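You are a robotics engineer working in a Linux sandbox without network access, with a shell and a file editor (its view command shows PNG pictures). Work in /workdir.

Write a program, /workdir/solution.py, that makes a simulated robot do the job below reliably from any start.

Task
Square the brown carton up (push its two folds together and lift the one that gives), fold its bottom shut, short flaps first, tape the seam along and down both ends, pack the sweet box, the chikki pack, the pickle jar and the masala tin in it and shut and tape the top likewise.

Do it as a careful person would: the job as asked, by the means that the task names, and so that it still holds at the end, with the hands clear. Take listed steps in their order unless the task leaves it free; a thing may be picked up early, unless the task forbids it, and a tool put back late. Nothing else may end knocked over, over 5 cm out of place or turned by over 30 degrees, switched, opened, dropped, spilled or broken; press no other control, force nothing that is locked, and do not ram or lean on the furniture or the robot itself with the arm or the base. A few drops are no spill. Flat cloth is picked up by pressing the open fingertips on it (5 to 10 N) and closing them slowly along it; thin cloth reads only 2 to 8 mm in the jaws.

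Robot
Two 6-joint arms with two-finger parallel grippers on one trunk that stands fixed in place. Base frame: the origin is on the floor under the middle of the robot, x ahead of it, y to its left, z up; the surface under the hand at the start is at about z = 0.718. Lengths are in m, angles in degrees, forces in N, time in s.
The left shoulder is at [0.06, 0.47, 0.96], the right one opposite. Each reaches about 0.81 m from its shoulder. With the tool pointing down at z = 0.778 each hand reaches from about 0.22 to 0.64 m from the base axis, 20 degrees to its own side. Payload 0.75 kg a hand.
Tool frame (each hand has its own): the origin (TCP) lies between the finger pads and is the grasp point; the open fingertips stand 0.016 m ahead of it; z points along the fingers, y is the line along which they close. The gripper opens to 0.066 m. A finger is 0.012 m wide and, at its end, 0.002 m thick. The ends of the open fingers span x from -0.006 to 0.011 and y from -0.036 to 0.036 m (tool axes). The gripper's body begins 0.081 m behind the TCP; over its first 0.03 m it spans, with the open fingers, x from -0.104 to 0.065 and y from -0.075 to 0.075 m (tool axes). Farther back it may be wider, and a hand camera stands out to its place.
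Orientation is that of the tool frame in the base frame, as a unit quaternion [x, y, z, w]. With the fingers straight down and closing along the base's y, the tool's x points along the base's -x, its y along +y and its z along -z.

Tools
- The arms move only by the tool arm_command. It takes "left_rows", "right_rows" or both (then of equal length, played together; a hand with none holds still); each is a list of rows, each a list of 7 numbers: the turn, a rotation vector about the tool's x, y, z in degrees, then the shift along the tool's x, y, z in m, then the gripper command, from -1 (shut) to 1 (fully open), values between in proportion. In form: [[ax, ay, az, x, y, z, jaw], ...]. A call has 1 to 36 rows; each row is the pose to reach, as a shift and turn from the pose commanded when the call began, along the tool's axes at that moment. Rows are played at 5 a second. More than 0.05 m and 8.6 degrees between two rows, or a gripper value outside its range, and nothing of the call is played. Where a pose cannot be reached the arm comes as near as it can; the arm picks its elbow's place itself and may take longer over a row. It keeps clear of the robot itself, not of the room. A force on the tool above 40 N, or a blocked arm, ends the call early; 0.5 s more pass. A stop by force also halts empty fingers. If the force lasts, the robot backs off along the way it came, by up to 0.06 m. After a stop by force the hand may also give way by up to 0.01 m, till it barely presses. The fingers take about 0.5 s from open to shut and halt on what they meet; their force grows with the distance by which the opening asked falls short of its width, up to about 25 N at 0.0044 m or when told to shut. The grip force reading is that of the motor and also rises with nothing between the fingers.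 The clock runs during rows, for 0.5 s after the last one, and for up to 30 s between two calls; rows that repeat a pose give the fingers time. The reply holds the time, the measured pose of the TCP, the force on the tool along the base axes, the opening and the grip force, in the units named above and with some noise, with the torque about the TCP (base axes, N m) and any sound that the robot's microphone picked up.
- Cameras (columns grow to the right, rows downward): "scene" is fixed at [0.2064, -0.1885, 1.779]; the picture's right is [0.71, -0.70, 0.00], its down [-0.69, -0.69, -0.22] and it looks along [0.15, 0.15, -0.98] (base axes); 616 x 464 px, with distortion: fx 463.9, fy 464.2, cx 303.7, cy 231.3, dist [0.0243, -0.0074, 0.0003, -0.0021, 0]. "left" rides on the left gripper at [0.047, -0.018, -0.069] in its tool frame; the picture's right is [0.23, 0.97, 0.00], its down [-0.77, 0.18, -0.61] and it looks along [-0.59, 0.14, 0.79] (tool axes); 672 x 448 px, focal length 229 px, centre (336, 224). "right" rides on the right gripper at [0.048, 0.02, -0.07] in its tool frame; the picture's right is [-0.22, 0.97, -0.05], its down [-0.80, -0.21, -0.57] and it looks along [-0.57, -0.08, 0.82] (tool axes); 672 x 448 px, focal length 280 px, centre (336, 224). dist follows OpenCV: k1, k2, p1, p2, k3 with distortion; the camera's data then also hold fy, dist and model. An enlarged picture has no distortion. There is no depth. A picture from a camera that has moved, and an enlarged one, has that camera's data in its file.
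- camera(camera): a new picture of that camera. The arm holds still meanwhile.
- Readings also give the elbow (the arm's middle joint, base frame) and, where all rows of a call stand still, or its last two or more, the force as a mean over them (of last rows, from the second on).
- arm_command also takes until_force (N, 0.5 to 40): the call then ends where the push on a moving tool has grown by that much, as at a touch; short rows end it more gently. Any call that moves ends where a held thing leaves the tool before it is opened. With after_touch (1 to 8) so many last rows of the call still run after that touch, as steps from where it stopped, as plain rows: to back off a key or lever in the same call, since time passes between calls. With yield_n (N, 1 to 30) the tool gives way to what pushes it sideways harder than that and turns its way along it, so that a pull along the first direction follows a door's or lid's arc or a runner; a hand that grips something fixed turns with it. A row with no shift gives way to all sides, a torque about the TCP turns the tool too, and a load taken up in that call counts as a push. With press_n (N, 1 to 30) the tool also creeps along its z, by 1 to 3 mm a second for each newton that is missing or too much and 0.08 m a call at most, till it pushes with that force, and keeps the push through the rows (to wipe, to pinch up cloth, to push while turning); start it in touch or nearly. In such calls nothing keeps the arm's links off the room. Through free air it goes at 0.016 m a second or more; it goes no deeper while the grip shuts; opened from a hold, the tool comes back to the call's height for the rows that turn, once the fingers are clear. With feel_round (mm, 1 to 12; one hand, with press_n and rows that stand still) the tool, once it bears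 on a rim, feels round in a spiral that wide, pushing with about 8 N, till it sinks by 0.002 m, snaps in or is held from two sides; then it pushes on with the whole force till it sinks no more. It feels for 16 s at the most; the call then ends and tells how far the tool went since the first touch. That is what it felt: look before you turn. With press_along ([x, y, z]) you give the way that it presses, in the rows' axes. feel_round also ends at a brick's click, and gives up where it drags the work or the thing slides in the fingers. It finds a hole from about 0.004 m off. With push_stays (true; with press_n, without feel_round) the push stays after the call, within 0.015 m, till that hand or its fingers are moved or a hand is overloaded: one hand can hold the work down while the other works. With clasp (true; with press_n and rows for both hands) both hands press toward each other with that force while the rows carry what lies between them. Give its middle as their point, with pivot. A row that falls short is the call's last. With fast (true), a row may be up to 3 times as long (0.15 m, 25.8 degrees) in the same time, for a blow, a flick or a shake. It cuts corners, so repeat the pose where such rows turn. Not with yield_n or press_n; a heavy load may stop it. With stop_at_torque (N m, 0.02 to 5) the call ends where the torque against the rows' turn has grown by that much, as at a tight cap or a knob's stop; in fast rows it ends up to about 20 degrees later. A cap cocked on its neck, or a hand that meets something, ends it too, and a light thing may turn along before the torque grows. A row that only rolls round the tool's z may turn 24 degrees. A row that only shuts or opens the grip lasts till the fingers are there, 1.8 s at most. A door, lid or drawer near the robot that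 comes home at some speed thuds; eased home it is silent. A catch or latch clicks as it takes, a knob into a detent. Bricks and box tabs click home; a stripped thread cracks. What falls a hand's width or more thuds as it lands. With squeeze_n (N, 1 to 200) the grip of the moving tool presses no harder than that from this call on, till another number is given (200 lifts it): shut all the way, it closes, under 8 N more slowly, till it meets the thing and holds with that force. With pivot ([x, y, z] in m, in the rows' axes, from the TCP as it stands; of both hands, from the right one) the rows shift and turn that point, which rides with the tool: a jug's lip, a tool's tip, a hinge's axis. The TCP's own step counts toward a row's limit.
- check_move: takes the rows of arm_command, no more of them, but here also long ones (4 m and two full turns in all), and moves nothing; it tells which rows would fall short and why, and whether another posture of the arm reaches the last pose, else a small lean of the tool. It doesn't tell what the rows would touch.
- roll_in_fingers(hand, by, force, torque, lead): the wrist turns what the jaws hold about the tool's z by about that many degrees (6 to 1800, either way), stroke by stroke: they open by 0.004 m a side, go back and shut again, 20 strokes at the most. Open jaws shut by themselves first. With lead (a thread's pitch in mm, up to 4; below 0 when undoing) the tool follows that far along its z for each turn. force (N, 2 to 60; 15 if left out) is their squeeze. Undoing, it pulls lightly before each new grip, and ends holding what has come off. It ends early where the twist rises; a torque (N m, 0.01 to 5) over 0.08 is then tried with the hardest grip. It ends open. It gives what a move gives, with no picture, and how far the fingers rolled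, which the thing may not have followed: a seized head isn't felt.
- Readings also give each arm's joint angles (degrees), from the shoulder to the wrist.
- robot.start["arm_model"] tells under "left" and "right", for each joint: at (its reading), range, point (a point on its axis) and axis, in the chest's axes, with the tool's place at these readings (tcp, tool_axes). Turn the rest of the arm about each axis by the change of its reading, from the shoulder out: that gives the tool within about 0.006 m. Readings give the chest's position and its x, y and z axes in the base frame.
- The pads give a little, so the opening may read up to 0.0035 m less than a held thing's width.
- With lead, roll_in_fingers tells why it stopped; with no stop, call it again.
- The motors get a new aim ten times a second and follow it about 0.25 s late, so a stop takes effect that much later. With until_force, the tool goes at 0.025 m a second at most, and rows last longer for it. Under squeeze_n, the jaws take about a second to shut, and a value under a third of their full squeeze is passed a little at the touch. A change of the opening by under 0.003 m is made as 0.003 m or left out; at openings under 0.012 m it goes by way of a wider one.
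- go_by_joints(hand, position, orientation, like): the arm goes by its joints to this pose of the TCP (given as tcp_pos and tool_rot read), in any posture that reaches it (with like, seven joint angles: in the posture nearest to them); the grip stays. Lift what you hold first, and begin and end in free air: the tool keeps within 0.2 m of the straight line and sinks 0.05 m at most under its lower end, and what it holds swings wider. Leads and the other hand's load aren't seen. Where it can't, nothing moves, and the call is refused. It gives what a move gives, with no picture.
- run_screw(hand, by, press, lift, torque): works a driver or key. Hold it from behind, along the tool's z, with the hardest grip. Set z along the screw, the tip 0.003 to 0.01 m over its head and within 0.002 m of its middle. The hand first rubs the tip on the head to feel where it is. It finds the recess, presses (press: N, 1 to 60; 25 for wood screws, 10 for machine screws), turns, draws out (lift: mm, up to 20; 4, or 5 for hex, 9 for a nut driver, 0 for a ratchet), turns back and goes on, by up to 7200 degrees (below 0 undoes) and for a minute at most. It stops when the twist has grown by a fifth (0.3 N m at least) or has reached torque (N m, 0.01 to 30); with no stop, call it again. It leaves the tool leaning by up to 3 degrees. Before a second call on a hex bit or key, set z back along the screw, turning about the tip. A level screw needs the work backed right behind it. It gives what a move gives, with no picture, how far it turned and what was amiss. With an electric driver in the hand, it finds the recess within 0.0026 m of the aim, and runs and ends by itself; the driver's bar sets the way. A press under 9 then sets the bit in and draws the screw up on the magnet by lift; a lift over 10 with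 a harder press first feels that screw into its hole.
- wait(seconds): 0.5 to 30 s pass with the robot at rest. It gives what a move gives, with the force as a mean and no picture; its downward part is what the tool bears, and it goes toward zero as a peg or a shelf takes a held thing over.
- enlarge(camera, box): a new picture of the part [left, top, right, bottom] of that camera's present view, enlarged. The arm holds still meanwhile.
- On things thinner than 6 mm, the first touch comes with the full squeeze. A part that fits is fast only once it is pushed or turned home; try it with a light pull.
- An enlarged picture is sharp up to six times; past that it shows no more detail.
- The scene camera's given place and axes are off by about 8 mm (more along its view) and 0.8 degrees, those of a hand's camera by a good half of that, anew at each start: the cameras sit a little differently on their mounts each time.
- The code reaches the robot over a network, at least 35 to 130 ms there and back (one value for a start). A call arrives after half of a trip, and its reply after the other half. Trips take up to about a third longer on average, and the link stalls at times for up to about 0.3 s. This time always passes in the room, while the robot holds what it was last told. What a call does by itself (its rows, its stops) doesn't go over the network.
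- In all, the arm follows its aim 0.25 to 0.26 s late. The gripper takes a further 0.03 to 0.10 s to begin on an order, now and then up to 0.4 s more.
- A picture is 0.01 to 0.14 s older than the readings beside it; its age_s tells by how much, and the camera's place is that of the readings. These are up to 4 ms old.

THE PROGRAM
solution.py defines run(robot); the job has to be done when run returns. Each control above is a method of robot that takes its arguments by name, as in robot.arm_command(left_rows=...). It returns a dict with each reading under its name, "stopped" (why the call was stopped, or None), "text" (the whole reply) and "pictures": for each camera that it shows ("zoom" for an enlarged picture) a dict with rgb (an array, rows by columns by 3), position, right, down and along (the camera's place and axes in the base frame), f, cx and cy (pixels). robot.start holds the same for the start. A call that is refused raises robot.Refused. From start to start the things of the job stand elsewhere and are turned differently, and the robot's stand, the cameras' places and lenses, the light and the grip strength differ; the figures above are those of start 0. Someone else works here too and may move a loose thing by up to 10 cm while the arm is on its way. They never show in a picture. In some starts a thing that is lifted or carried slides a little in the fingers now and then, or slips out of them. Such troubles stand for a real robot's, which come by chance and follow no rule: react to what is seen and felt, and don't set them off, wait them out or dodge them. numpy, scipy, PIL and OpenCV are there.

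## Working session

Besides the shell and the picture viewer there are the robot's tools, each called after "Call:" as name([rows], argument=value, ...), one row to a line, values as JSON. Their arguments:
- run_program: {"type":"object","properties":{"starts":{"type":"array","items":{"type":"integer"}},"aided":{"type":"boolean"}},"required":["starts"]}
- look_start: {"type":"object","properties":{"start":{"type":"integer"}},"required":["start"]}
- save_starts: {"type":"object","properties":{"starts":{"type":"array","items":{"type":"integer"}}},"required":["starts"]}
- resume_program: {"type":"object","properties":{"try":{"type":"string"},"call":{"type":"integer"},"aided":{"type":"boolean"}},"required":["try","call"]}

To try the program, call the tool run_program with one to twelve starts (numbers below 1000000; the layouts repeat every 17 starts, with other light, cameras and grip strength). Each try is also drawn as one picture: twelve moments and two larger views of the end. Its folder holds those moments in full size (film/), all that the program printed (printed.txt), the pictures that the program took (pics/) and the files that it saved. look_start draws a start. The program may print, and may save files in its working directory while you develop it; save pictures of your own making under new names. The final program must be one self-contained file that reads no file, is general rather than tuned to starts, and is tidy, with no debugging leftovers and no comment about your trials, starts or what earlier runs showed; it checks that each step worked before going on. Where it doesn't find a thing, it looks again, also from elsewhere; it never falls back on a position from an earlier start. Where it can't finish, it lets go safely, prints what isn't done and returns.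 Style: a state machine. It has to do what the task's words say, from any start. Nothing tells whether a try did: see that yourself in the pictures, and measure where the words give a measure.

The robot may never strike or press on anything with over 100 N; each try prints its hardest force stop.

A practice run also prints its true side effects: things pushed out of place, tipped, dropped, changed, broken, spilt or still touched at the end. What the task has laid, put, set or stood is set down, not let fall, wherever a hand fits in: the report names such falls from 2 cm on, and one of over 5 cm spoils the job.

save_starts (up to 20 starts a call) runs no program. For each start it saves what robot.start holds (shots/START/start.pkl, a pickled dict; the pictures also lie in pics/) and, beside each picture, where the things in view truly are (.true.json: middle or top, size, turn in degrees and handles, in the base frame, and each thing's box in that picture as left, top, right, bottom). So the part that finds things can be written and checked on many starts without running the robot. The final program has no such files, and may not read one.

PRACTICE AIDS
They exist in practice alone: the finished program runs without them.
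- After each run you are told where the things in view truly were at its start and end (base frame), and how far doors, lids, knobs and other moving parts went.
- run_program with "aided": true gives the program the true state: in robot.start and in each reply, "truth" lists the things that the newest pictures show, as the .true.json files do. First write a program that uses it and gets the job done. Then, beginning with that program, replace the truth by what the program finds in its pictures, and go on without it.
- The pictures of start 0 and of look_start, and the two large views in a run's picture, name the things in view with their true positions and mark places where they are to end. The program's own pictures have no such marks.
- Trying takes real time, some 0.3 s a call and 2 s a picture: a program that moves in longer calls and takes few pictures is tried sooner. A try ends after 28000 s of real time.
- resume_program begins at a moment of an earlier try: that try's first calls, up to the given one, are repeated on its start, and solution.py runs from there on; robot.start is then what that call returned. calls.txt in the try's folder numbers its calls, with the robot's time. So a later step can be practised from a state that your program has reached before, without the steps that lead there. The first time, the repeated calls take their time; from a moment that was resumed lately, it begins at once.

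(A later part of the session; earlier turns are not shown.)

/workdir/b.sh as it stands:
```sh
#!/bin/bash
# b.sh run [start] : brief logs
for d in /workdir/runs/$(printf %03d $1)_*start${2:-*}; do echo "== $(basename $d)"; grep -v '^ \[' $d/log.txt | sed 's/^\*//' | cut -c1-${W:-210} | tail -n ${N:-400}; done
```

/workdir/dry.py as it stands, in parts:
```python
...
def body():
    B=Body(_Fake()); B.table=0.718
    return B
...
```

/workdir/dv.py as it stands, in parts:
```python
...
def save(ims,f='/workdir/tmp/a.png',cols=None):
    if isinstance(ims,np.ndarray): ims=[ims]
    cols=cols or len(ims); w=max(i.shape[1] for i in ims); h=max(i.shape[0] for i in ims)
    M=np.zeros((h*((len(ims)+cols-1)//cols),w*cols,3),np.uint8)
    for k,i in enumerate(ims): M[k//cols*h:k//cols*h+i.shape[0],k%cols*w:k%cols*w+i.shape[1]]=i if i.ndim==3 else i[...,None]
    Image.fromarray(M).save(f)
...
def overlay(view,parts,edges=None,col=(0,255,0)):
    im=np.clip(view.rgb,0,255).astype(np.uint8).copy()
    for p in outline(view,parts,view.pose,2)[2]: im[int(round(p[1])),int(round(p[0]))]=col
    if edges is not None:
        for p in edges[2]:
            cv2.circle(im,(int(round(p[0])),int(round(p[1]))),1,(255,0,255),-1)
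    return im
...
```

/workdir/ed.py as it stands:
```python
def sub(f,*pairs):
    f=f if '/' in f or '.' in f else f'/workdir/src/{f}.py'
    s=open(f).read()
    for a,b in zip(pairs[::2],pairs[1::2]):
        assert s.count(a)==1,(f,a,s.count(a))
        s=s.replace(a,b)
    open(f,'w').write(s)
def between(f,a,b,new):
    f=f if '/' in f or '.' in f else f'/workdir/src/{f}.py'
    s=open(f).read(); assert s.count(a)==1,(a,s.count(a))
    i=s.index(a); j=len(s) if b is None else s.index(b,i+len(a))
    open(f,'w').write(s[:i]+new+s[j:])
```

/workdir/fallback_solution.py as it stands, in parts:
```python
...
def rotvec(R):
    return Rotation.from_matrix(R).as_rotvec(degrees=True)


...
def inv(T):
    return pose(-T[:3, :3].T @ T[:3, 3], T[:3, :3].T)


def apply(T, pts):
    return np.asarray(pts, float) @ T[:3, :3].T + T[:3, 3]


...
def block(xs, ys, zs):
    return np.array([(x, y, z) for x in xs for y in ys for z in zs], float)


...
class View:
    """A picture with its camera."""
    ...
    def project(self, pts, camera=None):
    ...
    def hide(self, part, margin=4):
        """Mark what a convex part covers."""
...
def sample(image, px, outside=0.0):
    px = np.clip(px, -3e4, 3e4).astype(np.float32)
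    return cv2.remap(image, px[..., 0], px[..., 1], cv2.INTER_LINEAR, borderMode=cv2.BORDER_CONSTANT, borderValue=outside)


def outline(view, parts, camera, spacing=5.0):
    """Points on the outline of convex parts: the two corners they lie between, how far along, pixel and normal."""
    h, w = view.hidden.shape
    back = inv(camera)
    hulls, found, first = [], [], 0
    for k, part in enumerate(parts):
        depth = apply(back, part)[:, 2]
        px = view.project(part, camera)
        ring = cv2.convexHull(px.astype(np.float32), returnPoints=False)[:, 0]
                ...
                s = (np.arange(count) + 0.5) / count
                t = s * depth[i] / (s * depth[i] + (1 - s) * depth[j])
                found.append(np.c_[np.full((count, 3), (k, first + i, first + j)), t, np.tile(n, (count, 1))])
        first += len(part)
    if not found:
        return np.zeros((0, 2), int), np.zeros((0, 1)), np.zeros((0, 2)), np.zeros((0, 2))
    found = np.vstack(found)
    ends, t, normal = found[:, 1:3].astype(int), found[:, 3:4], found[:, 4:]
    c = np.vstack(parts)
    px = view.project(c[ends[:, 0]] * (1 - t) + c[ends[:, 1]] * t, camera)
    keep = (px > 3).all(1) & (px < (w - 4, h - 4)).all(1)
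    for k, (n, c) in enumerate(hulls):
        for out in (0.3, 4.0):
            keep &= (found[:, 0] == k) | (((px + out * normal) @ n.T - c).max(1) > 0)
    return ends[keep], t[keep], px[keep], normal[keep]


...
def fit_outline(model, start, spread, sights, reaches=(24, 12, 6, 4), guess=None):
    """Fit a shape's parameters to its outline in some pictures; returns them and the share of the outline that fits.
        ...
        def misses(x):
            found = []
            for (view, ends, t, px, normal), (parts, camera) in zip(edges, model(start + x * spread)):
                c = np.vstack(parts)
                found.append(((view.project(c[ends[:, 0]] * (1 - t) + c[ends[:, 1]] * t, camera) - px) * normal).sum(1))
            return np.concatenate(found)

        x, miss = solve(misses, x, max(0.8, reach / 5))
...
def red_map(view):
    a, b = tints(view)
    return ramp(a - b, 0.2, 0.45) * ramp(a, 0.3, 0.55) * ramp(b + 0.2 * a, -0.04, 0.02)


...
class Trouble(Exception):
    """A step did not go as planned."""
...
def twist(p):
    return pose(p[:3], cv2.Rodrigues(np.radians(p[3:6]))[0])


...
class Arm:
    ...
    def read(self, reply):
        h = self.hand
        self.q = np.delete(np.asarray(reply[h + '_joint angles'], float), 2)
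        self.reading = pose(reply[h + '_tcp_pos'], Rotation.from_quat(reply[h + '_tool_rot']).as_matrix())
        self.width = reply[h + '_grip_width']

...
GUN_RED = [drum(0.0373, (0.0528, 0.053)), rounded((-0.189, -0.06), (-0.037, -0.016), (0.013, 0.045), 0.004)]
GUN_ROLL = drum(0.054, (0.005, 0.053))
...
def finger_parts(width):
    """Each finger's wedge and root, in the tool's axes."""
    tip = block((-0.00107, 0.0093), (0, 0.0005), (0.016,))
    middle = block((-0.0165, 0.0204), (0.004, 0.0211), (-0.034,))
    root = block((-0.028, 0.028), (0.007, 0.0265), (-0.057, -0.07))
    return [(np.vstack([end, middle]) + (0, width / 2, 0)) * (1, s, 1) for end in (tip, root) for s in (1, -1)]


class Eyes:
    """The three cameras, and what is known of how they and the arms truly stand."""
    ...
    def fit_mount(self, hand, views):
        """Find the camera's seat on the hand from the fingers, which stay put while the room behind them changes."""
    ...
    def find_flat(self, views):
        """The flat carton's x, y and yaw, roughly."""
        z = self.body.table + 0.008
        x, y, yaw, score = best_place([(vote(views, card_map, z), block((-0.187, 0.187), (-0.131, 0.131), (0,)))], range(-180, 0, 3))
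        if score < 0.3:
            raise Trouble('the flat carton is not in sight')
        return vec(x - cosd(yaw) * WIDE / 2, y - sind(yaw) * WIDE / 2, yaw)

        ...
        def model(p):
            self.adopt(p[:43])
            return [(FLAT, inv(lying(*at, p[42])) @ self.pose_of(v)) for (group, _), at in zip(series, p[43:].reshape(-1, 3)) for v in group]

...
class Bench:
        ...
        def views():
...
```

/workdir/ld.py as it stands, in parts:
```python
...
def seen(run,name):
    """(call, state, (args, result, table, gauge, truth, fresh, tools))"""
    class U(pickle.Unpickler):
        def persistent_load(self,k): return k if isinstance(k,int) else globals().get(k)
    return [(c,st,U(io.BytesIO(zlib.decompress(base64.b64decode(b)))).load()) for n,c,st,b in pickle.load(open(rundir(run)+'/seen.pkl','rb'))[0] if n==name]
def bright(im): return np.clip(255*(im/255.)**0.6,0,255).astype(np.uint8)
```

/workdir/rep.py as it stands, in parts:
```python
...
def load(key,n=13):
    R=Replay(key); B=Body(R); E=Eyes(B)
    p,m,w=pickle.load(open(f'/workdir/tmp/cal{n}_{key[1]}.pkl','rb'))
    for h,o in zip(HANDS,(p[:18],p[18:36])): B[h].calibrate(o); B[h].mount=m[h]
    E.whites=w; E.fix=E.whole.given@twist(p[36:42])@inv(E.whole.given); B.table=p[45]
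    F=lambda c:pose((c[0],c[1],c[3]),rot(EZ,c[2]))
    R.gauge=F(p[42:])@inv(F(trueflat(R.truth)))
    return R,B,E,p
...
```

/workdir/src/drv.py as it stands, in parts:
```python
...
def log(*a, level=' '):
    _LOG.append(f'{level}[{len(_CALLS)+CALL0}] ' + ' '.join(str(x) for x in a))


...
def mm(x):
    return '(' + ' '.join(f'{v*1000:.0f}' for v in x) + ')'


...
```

View /workdir/tmp/a.png

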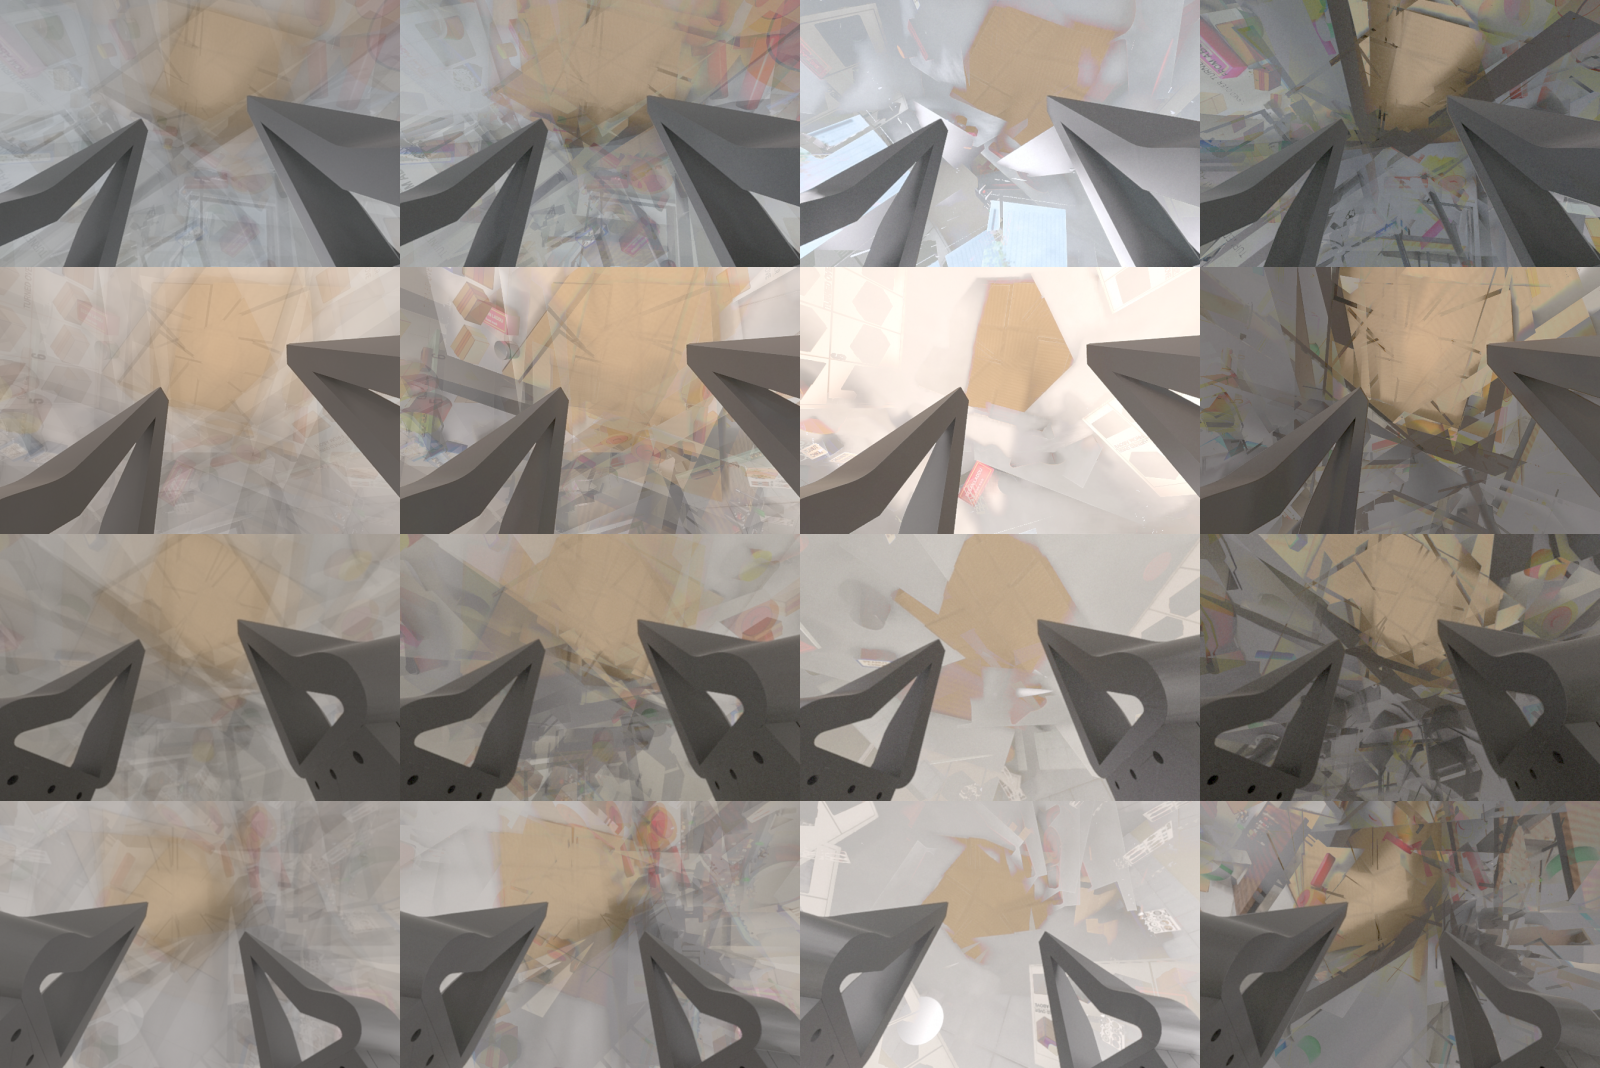

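```bash
cd /workdir && export OMP_NUM_THREADS=1 OPENBLAS_NUM_THREADS=1 && cat > tmp/e.py <<'E'
exec(open('/workdir/ed.py').read())
between('eyes','    def fit_mount(','    def find_flat(','''    def fit_mount(self, hand, views):
        """Find the camera's seat on the hand from the fingers, which stay put while the room behind them changes."""
        arm, view = self.body[hand], copy.copy(views[0])
        view.rgb = np.mean([v.rgb for v in views], 0)
        wedges = finger_parts(view.arms[hand][2])[:2]
        view.pose, view.hidden = arm.bracket, np.zeros_like(view.hidden)
        for wedge in wedges:
            view.hide(np.vstack([wedge[:4], 0.28 * wedge[:4] + 0.72 * wedge[4:]]), 40)
        view.hidden = 1 - view.hidden
        lights = np.log([cv2.GaussianBlur(v.rgb.max(2), (0, 0), 1.2) + 10 for v in views])
        slopes = np.stack(np.gradient(lights, axis=(2, 1)), -1)
        rims = cv2.GaussianBlur((slopes / np.hypot(np.linalg.norm(slopes, axis=3, keepdims=True), 0.02)).mean(0), (0, 0), 1.5)
        ends, t, px, normal = outline(view, wedges, arm.bracket, 8.0)
        points = np.vstack(wedges)[ends[:, 0]] * (1 - t) + np.vstack(wedges)[ends[:, 1]] * t
        near = points[:, 2] > -0.02
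        shifts = block(*[np.linspace(-0.015, 0.015, 29)] * 2, np.linspace(-0.036, 0.036, 37))
        score = (sample(rims, view.project(apply(inv(arm.bracket), points[near]) - shifts[:, None], np.eye(4))) * normal[near]).sum((1, 2))
        p, share = fit_outline(lambda p: [(wedges, arm.bracket @ twist(p))], np.zeros(6), (0.004, 0.004, 0.009, 0.3, 0.3, 0.3),
                               [(view, -3 * lights.mean(0))], (5, 4, 3), np.r_[shifts[score.argmax()], 0, 0, 0])
        arm.mount = arm.bracket @ twist(p)
        return share, shifts[score.argmax()], score.max()/near.sum(), score[np.linalg.norm((shifts-shifts[score.argmax()])*(1,1,.5),axis=1)>0.004].max()/near.sum()

''')
E
python3 tmp/e.py; cat > tmp/m2.py <<'E'
exec(open('/workdir/ld.py').read())
import types
D=pickle.load(open('/workdir/tmp/mounts.pkl','rb')); ims=[]; done=set()
for k,d in D.items():
    h=k[1]
    if (k[0][1],h) in done: continue
    done.add((k[0][1],h))
    vs=[]
    for r in d['rgb']:
        v=View.__new__(View); v.rgb=r.astype(np.float32); v.focal=d['focal']; v.centre=d['centre']; v.dist=None; v.hidden=np.zeros(r.shape[:2],np.uint8); v.arms={h:(0,0,d['width'])}; vs.append(v)
    arm=types.SimpleNamespace(bracket=d['bracket']); E=types.SimpleNamespace(body={h:arm})
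    t0=time.time(); s=Eyes.fit_mount(E,h,vs)
    M=inv(d['bracket'])@arm.mount; N=inv(d['mount'])@arm.mount
    print(k[0][1],h[0],(M[:3,3]*1000).round(1),rotvec(M[:3,:3]).round(1),'chg',(N[:3,3]*1000).round(1),'s%.2f'%s[0],mm(s[1]-M[:3,3]),'%.2f %.2f'%s[2:])
    if np.linalg.norm(N[:3,3])>0.0012 or k[0][1] in (105,117):
        v=vs[0]; v.rgb=bright(d['rgb'].mean(0)); v.pose=arm.mount; ims.append(overlay(v,finger_parts(d['width'])[:2])[100:,70:600])
print(time.time()-t0)
save(ims,cols=3)
E
python3 tmp/m2.py
```

```text
103 l [-2.4 -1.4 -0.7] [-0.3 -0.3 -0.6] chg [ 0. -0. -0.] s1.00 (0 0 1) 0.81 0.62
103 r [-0.6 -1.7  0.9] [-0.3  0.2  0.3] chg [ 0. -0. -0.] s1.00 (-0 1 -1) 0.81 0.73
105 l [-0.4  2.6  4.2] [-0.4  0.1 -0.3] chg [-0.  0. -0.] s1.00 (0 1 -0) 0.79 0.55
105 r [-0.3 -2.7  0.5] [-0.4  0.  -0.2] chg [ 3.3  2.  -7.3] s1.00 (0 1 -1) 0.57 0.45
106 l [-1.2  1.   0.8] [-0.6 -0.2  0. ] chg [-0.  0.  0.] s1.00 (0 0 1) 0.77 0.55
106 r [-4.2 -0.6  2.6] [-0.1  0.1 -0.1] chg [ 0. -0.  0.] s1.00 (-0 -0 1) 0.81 0.56
112 l [0.5 0.9 4.7] [-0.3 -0.2 -0.4] chg [ 0. -0.  0.] s1.00 (-0 0 1) 0.86 0.61
112 r [ 2.5 -2.1  2.9] [-0.1  0.1  0.5] chg [-0. -0.  0.] s1.00 (-0 -0 1) 0.82 0.60
116 l [ 1.2 -0.8 -3. ] [-0.  -0.1 -0.4] chg [ 0. -0.  0.] s1.00 (-0 -0 1) 0.70 0.58
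116 r [ 4.2  0.3 -4.2] [-0.3  0.1  0.4] chg [-0.   0.  -0.1] s0.98 (0 -0 2) 0.79 0.66
117 l [-2.9 -4.8  4.7] [ 0.4 -0.2 -0.5] chg [-0. -0.  0.] s0.99 (-0 -1 1) 0.65 0.54
117 r [ 0.6  2.8 16.6] [-0.3  0.   0.2] chg [ 0.5  4.2 -4.3] s1.00 (-1 0 -1) 0.60 0.47
1 l [2.8 1.9 2.3] [-0.6  0.1 -0.2] chg [-0. -0.  0.] s1.00 (-1 0 2) 0.77 0.64
1 r [ 0.6 -5.5 -1. ] [-0.1 -0.   0.5] chg [-0. -0.  0.] s1.00 (-1 0 -1) 0.71 0.61
14 l [ 0.  -2.5 -4.8] [-0.3 -0.1 -0. ] chg [-0.  0. -0.] s1.00 (-0 0 1) 0.76 0.55
14 r [ 5.9 -2.1 -4.8] [0.  0.2 0.2] chg [0. 0. 0.] s0.96 (1 -0 1) 0.66 0.53
6 l [2.7 2.8 6.5] [-0.2 -0.2 -0.2] chg [0. 0. 0.] s0.97 (-1 -1 1) 0.66 0.52
6 r [ 4.2 -3.6 -6.9] [-0.1  0.   0.3] chg [-0.  0. -0.] s1.00 (0 -1 1) 0.71 0.58
0 l [-6.7 -3.7 -1. ] [-0.4 -0.3 -0.3] chg [ 0.  0. -0.] s0.96 (-1 0 1) 0.70 0.57
0 r [ 0.8 -1.3  3. ] [-0.3  0.1  0.7] chg [-0.  0. -0.] s1.00 (-1 0 1) 0.68 0.59
12 l [1.2 1.7 0.3] [-0.2 -0.1 -0.7] chg [ 0.  0. -0.] s1.00 (-0 0 -0) 0.77 0.62
12 r [-2.2 -1.9 -1.8] [-0.1  0.1  0.4] chg [-0.  0. -0.] s1.00 (0 -0 2) 0.79 0.59
2 l [ 0.8  0.1 -9.6] [-0.1 -0.1 -0. ] chg [-0. -0. -0.] s0.81 (0 -0 2) 0.85 0.62
2 r [ 3.  -0.1  4. ] [-0.1  0.2  0.6] chg [ 0. -0.  0.] s1.00 (0 0 -0) 0.80 0.66
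7 l [-2.3 -1.4 -8.2] [ 0.  -0.2 -0.2] chg [-0.  -0.   0.1] s0.89 (0 -1 2) 0.73 0.60
7 r [ 0.3  0.1 -0.4] [-0.5  0.3 -0. ] chg [ 0. -0.  0.] s1.00 (1 -0 0) 0.50 0.42
36 l [-0.6  4.6 -9.9] [-0.4 -0.2 -0.4] chg [ 0.   0.  -0.1] s0.66 (-0 1 -0) 0.90 0.81
36 r [-1.   6.6 -3.4] [-0.6 -0.   0.1] chg [0. 0. 0.] s0.77 (-0 1 -1) 0.88 0.62
3 l [ -1.7   0.2 -10.2] [-0.4 -0.1 -0.1] chg [-0.  -0.   0.1] s0.80 (-0 -0 2) 0.69 0.57
3 r [-0.3  3.7 -0.6] [-0.5  0.2  0.4] chg [-0. -0.  0.] s0.95 (0 1 1) 0.68 0.52
4 l [3.  0.8 8.4] [-0.7  0.  -0.1] chg [0. 0. 0.] s1.00 (0 0 2) 0.68 0.50
4 r [ 3.2  2.4 -5.4] [-0.3  0.1  0.3] chg [ 0.  -0.   0.1] s0.82 (0 1 -1) 0.84 0.73
5 l [0.9 0.6 7.3] [-0.  -0.  -0.6] chg [-0.1 -0.   0.2] s1.00 (0 0 -1) 0.68 0.56
5 r [ 3.  -1.2 -5.2] [-0.3  0.2  0.4] chg [ 0.  0. -0.] s1.00 (0 0 1) 0.83 0.66
25 l [-0.8  3.1  6.2] [-0.7 -0.3  0.2] chg [ 0.  0. -0.] s1.00 (-0 1 -0) 0.78 0.64
25 r [3.  4.2 6.3] [-0.4  0.2  0.3] chg [ 0.  0. -0.] s1.00 (0 0 2) 0.82 0.60
9 l [-0.3  3.1 -0. ] [-0.4 -0.3  0.1] chg [ 0.  0. -0.] s0.99 (-1 0 0) 0.81 0.58
9 r [4.9 4.9 1.3] [-0.1  0.2  0.4] chg [ 0. -0.  0.] s0.88 (0 -1 1) 0.82 0.70
10 l [ 3.3 -2.3  4.8] [-0.2 -0.   0.2] chg [ 0. -0.  0.] s1.00 (-0 0 -1) 0.88 0.59
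10 r [-2.1 -4.8  1.3] [-0.2 -0.1 -0. ] chg [ 0. -0.  0.] s1.00 (-0 1 -1) 0.82 0.55
11 l [ 3.  -2.6 -5.3] [-0.3  0.  -0.4] chg [-0. -0. -0.] s1.00 (0 1 -1) 0.76 0.60
11 r [ 7.1 -0.5  1.7] [-0.3  0.3  0.2] chg [-0.  0.  0.] s1.00 (0 0 0) 0.77 0.54
13 l [-2.9  0.4  1.4] [-0.2 -0.  -0.7] chg [-0. -0. -0.] s1.00 (1 1 -1) 0.82 0.79
13 r [ 0.9  2.8 -3.7] [-0.5  0.  -0.2] chg [-0.  0.  0.] s0.95 (0 0 -0) 0.91 0.74
15 l [-7.8  2.3 -5.1] [-0.6 -0.3 -0.6] chg [ 0.  0. -0.] s0.78 (-1 1 1) 0.61 0.57
15 r [5.7 1.3 6.6] [-0.2  0.1  0.1] chg [ 0. -0.  0.] s1.00 (-0 -0 1) 0.78 0.55
16 l [ -3.5   0.3 -13.4] [-0.1 -0.2 -0.2] chg [ 0.  -0.2  0.4] s0.69 (0 -0 1) 0.85 0.63
16 r [ 0.  -0.8  7.8] [-0.6  0.1  0.3] chg [-0.  0. -0.] s1.00 (-0 1 0) 0.76 0.52
0.31280946731567383
```

View /workdir/tmp/a.png

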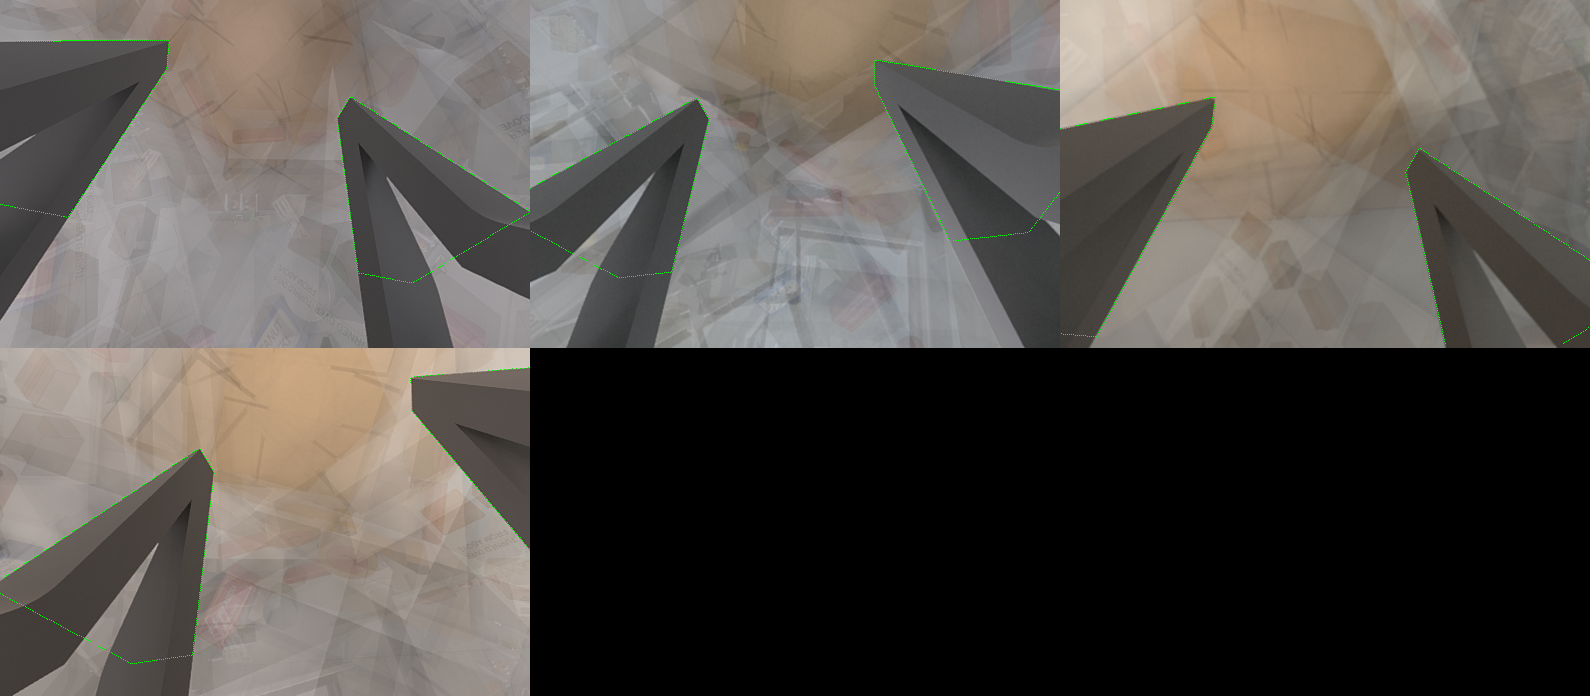

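```bash
cd /workdir && export OMP_NUM_THREADS=1 OPENBLAS_NUM_THREADS=1 && cat > tmp/e.py <<'E'
exec(open('/workdir/ed.py').read())
between('eyes','    def fit_mount(','    def find_flat(','''    def fit_mount(self, hand, views):
        """Find the camera's seat on the hand from the fingers' edges, which stay put while the room behind them changes."""
        arm, view = self.body[hand], copy.copy(views[0])
        view.rgb, view.hidden = np.mean([v.rgb for v in views], 0), np.zeros_like(view.hidden)
        lights = np.log([cv2.GaussianBlur(v.rgb.max(2), (0, 0), 1.2) + 10 for v in views])
        slopes = np.stack(np.gradient(lights, axis=(2, 1)), -1)
        lasting = cv2.GaussianBlur((slopes / np.hypot(np.linalg.norm(slopes, axis=3, keepdims=True), 0.02)).mean(0), (0, 0), 1.5)
        wedges = finger_parts(view.arms[hand][2])[:2]
        ends, t, _, normal = outline(view, wedges, arm.bracket, 8.0)
        points = on_edges(wedges, ends, t)
        front = points[:, 2] > -0.02
        shifts = block(*[np.linspace(-0.015, 0.015, 29)] * 2, np.linspace(-0.036, 0.036, 37))
        px = view.project(apply(inv(arm.bracket), points[front]) - shifts[:, None], np.eye(4))
        guess = np.r_[shifts[(sample(lasting, px) * normal[front]).sum((1, 2)).argmax()], 0, 0, 0]
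        view.pose = arm.bracket @ twist(guess)
        for wedge in wedges:
            view.hide(np.vstack([wedge[:4], 0.22 * wedge[:4] + 0.78 * wedge[4:]]), 14)
        view.hidden = 1 - view.hidden
        p, share = fit_outline(lambda p: [(wedges, arm.bracket @ twist(p))], np.zeros(6), (0.004, 0.004, 0.009, 0.3, 0.3, 0.3),
                               [(view, -3 * lights.mean(0))], (5, 4, 3), guess)
        arm.mount = arm.bracket @ twist(p)
        return share

''')
sub('vis','''def outline(view''','''def on_edges(parts, ends, t):
    points = np.vstack(parts)
    return points[ends[:, 0]] * (1 - t) + points[ends[:, 1]] * t


def outline(view''','''    c = np.vstack(parts)
    px = view.project(c[ends[:, 0]] * (1 - t) + c[ends[:, 1]] * t, camera)
''','''    px = view.project(on_edges(parts, ends, t), camera)
''','''            found = []
            for (view, ends, t, px, normal), (parts, camera) in zip(edges, model(start + x * spread)):
                c = np.vstack(parts)
                found.append(((view.project(c[ends[:, 0]] * (1 - t) + c[ends[:, 1]] * t, camera) - px) * normal).sum(1))
            return np.concatenate(found)
''','''            return np.concatenate([((view.project(on_edges(parts, ends, t), camera) - px) * normal).sum(1)
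                                   for (view, ends, t, px, normal), (parts, camera) in zip(edges, model(start + x * spread))])
''')
sub('tmp/m2.py',"""    print(k[0][1],h[0],(M[:3,3]*1000).round(1),rotvec(M[:3,:3]).round(1),'chg',(N[:3,3]*1000).round(1),'s%.2f'%s[0],mm(s[1]-M[:3,3]),'%.2f %.2f'%s[2:])""","""    print(k[0][1],h[0],'%.1f s%.2f'%(np.linalg.norm(N[:3,3])*1000,s),end=' | ')""")
E
python3 tmp/e.py; python3 tmp/m2.py; ./b.sh 69 116 | grep -a 'held\|#\|tape p' | sed -n 1,80p | cut -c1-150
```

```text
103 l 0.1 s1.00 | 103 r 0.1 s1.00 | 105 l 0.1 s1.00 | 105 r 8.2 s1.00 | 106 l 0.1 s1.00 | 106 r 0.1 s1.00 | 112 l 0.1 s1.00 | 112 r 0.1 s1.00 | 116 l 0.1 s1.00 | 116 r 0.1 s1.00 | 117 l 0.1 s0.94 | 117 r 5.9 s1.00 | 1 l 0.0 s1.00 | 1 r 0.0 s1.00 | 14 l 0.1 s1.00 | 14 r 0.1 s1.00 | 6 l 0.1 s0.94 | 6 r 0.1 s1.00 | 0 l 0.1 s0.99 | 0 r 0.0 s1.00 | 12 l 0.1 s1.00 | 12 r 0.0 s1.00 | 2 l 0.1 s1.00 | 2 r 0.1 s1.00 | 7 l 0.1 s1.00 | 7 r 0.1 s1.00 | 36 l 0.3 s1.00 | 36 r 0.2 s1.00 | 3 l 0.2 s1.00 | 3 r 0.1 s1.00 | 4 l 0.3 s1.00 | 4 r 0.2 s1.00 | 5 l 0.1 s1.00 | 5 r 0.1 s1.00 | 25 l 0.2 s1.00 | 25 r 0.1 s1.00 | 9 l 0.1 s1.00 | 9 r 0.1 s1.00 | 10 l 0.0 s1.00 | 10 r 0.0 s1.00 | 11 l 0.2 s1.00 | 11 r 0.1 s1.00 | 13 l 0.1 s1.00 | 13 r 0.1 s1.00 | 15 l 0.2 s1.00 | 15 r 0.1 s1.00 | 16 l 0.1 s1.00 | 16 r 0.1 s1.00 | 0.3791770935058594
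[0] #0 survey t=0
[50] #1 clear_table t=100
[62]   held p21 chikki pack s0.89 (0 -0 -2) [-0.6  0.7  0.2] err (4 -2 1) (4 -2 -1)
[69] #2 clear_table t=142
[81]   held p25 pickle jar s1.00 (1 0 5) [0.1 0.7 0. ] err (-1 1 -5) (-1 0 0)
[90] #3 clear_table t=178
[102]   held p29 pickle jar s0.97 (-1 -0 -0) [-0.   0.5 -0. ] err (4 -3 0) (3 -3 -0)
[108] #4 clear_table t=210
[132] #5 clear_table t=247
[132] #6 slide_flat t=247
[148] #7 clear_table t=277
[148] #8 slide_flat t=277
[151] #9 calibrate t=277
[187] #10 square t=356
[233] #11 square t=429
[238] #12 stand_up t=435
[247] #13 fold_bottom_shorts t=454
[275] #14 fold_bottom_shorts t=494
[282] #15 crease_bottom_shorts t=503
[300] #16 fold_longs t=526
[315] #17 fold_longs t=554
[337] #18 take_gun t=590
[348] #19 tape t=608
[353]   held p94 tape gun s0.81 (4 2 -1) [  1.5 -11.2  -0.8] err (1 3 -6) (1 -1 -2)
[355]   held p95 tape gun s0.78 (0 0 -0) [-0.2 -0.   0.1] err (2 -0 -3) (2 -0 -2)
[363]   held p96 tape gun s0.77 (-2 -0 -1) [-0.6  1.3  0.4] err (1 -0 -1) (2 1 -2)
[371]   held p97 tape gun s0.77 (-1 0 -0) [ 0.   0.9 -0.1] err (1 0 -2) (2 0 -3)
[382]   held p98 tape gun s0.73 (0 0 -1) [ 0.2 -1.  -0.1] err (2 0 -2) (2 0 -3)
[395]   held p99 tape gun s0.70 (1 1 -7) [ 2.4 -7.4  1.2] err (3 -1 -0) (7 -2 -1)
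[401]   held p100 tape gun s0.82 (-0 0 0) [ 1.5 -0.3 -0.1] err (8 -1 -0) (8 -1 -1)
[407]   held p101 tape gun s0.76 (-0 0 -0) [ 1.6 -1.7  0.2] err (7 -1 -1) (8 -2 -2)
[414]   held p102 tape gun s0.82 (0 0 -2) [ 0.7 -2.   0.1] err (8 -1 -3) (8 -1 -3)
[421]   held p103 tape gun s0.83 (-0 -0 1) [-0.4  1.  -0.1] err (9 -2 -2) (8 -2 -2)
[428]   held p104 tape gun s0.73 (0 0 -0) [ 0.6 -0.6 -0.5] err (9 -1 -2) (9 -1 -3)
[436]   held p105 tape gun s0.72 (0 -0 -1) [ 0.7 -1.9 -0.5] err (9 -2 -3) (9 -2 -3)
[451]   held p106 tape gun s0.79 (2 -1 10) [-5.9 10.3  0. ] err (4 9 -1) (0 3 0)
[455] #20 check_tape t=742
[460]   tape p107 [61 61 63 66 67 70 69 71 73 71 72]
[462]   tape p110 [-1  0 -1]
[465]   tape p111 [14 11 14]
[466] #21 fold_longs t=766
[482] #22 take_gun t=792
[495] #23 tape t=812
[500]   held p123 tape gun s0.70 (2 3 -2) [  1.6 -10.6  -0.2] err (1 6 -5) (2 1 -3)
[502]   held p124 tape gun s0.64 (0 0 -1) [ 0.1 -0.8  0.1] err (2 2 -3) (2 2 -4)
[508]   held p125 tape gun s0.75 (-2 -0 -2) [0.1 2.4 0.7] err (2 1 -2) (3 3 -5)
[516]   held p126 tape gun s0.72 (-1 0 -1) [-0.1  0.4  0.1] err (2 2 -3) (2 2 -5)
[524]   held p127 tape gun s0.76 (-1 0 -1) [0.1 0.4 0. ] err (4 2 -4) (4 2 -5)
[530]   held p128 tape gun s0.74 (-0 0 -0) [ 0.1 -0.1  0.1] err (3 2 -5) (3 2 -6)
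[540]   held p129 tape gun s0.78 (0 -0 -0) [ 0.  -0.1 -0.1] err (4 2 -5) (4 2 -5)
[545]   held p130 tape gun s0.72 (-0 0 0) [-0.1  0.1 -0. ] err (4 2 -6) (4 1 -6)
[561]   held p131 tape gun s0.66 (2 1 -4) [ 1.1 -8.7 -0.4] err (6 1 -1) (6 -3 -1)
[567]   held p132 tape gun s0.78 (-1 1 -2) [ 2.2 -0.5  0.9] err (7 -2 -1) (9 -1 -1)
[575]   held p133 tape gun s0.78 (0 0 -0) [ 0.9 -0.6 -0. ] err (8 -1 -2) (8 -1 -2)
[582]   held p134 tape gun s0.67 (-0 1 -1) [ 1.1 -0.8 -0. ] err (9 -1 -3) (9 -1 -3)
[596]   held p135 tape gun s0.69 (-0 -0 -3) [-1.   1.9  0.4] err (2 9 -0) (2 11 -4)
[603] #24 check_tape t=946
[608]   tape p136 [60 62 63 64 67 69 70 72 71 71 73]
[610]   tape p139 [-1  0 -1]
[613]   tape p140 [10 11  9]
[614] #25 turn_over t=971
[633] #26 spread_longs t=1020
[657] #27 spread_longs t=1062
[662] #28 pack t=1073
[679]   held p159 pickle jar s0.97 (1 -0 3) [ 0.2  0.8 -0. ] err (0 1 -4) (1 0 -0)
[684] #29 pack t=1108
[692] #30 pack t=1120
[701] #31 pack t=1133
[710] #32 pack t=1146
```

```bash
cd /workdir && export OMP_NUM_THREADS=1 OPENBLAS_NUM_THREADS=1 && cat > tmp/e.py <<'E'
exec(open('/workdir/ed.py').read())
sub('eyes','''        arm.mount = arm.bracket @ twist(p)
        return share
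''','''        if share < 0.8:
            raise Trouble(f'the {hand} camera does not show the fingers clearly')
        arm.mount = arm.bracket @ twist(p)
''')
E
python3 tmp/e.py; cat > tmp/h1.py <<'E'
exec(open('/workdir/ld.py').read())
ims=[]
for run,sel in (((69,116),(94,99,103)),((69,103),None),((69,106),None)):
    S=[s for s in seen(run,'find_held') if len(s[2][0][2])==2]
    if sel is None: sel=[S[0][2][0][0],S[-2][2][0][0]][:1 if run[1]==103 else 2]
    for c,st,(a,r,table,gauge,truth,fresh,tools) in S:
        if a[0] in sel:
            v=view(run,a[0]); v.pose=r@tools['right'][1]; m=red_map(v); v.rgb=bright(v.rgb).astype(np.float32); v.rgb[...,2]+=v.hidden*40
            im=overlay(v,GUN_RED); 
            for p in outline(v,[GUN_ROLL],v.pose,4)[2]: im[int(round(p[1])),int(round(p[0]))]=(255,255,0)
            im[:112,:168]=cv2.resize(m,(168,112))[...,None]*255
            ims.append(im)
save(ims,cols=3)
E
python3 tmp/h1.py
```

```text
(no output)
```

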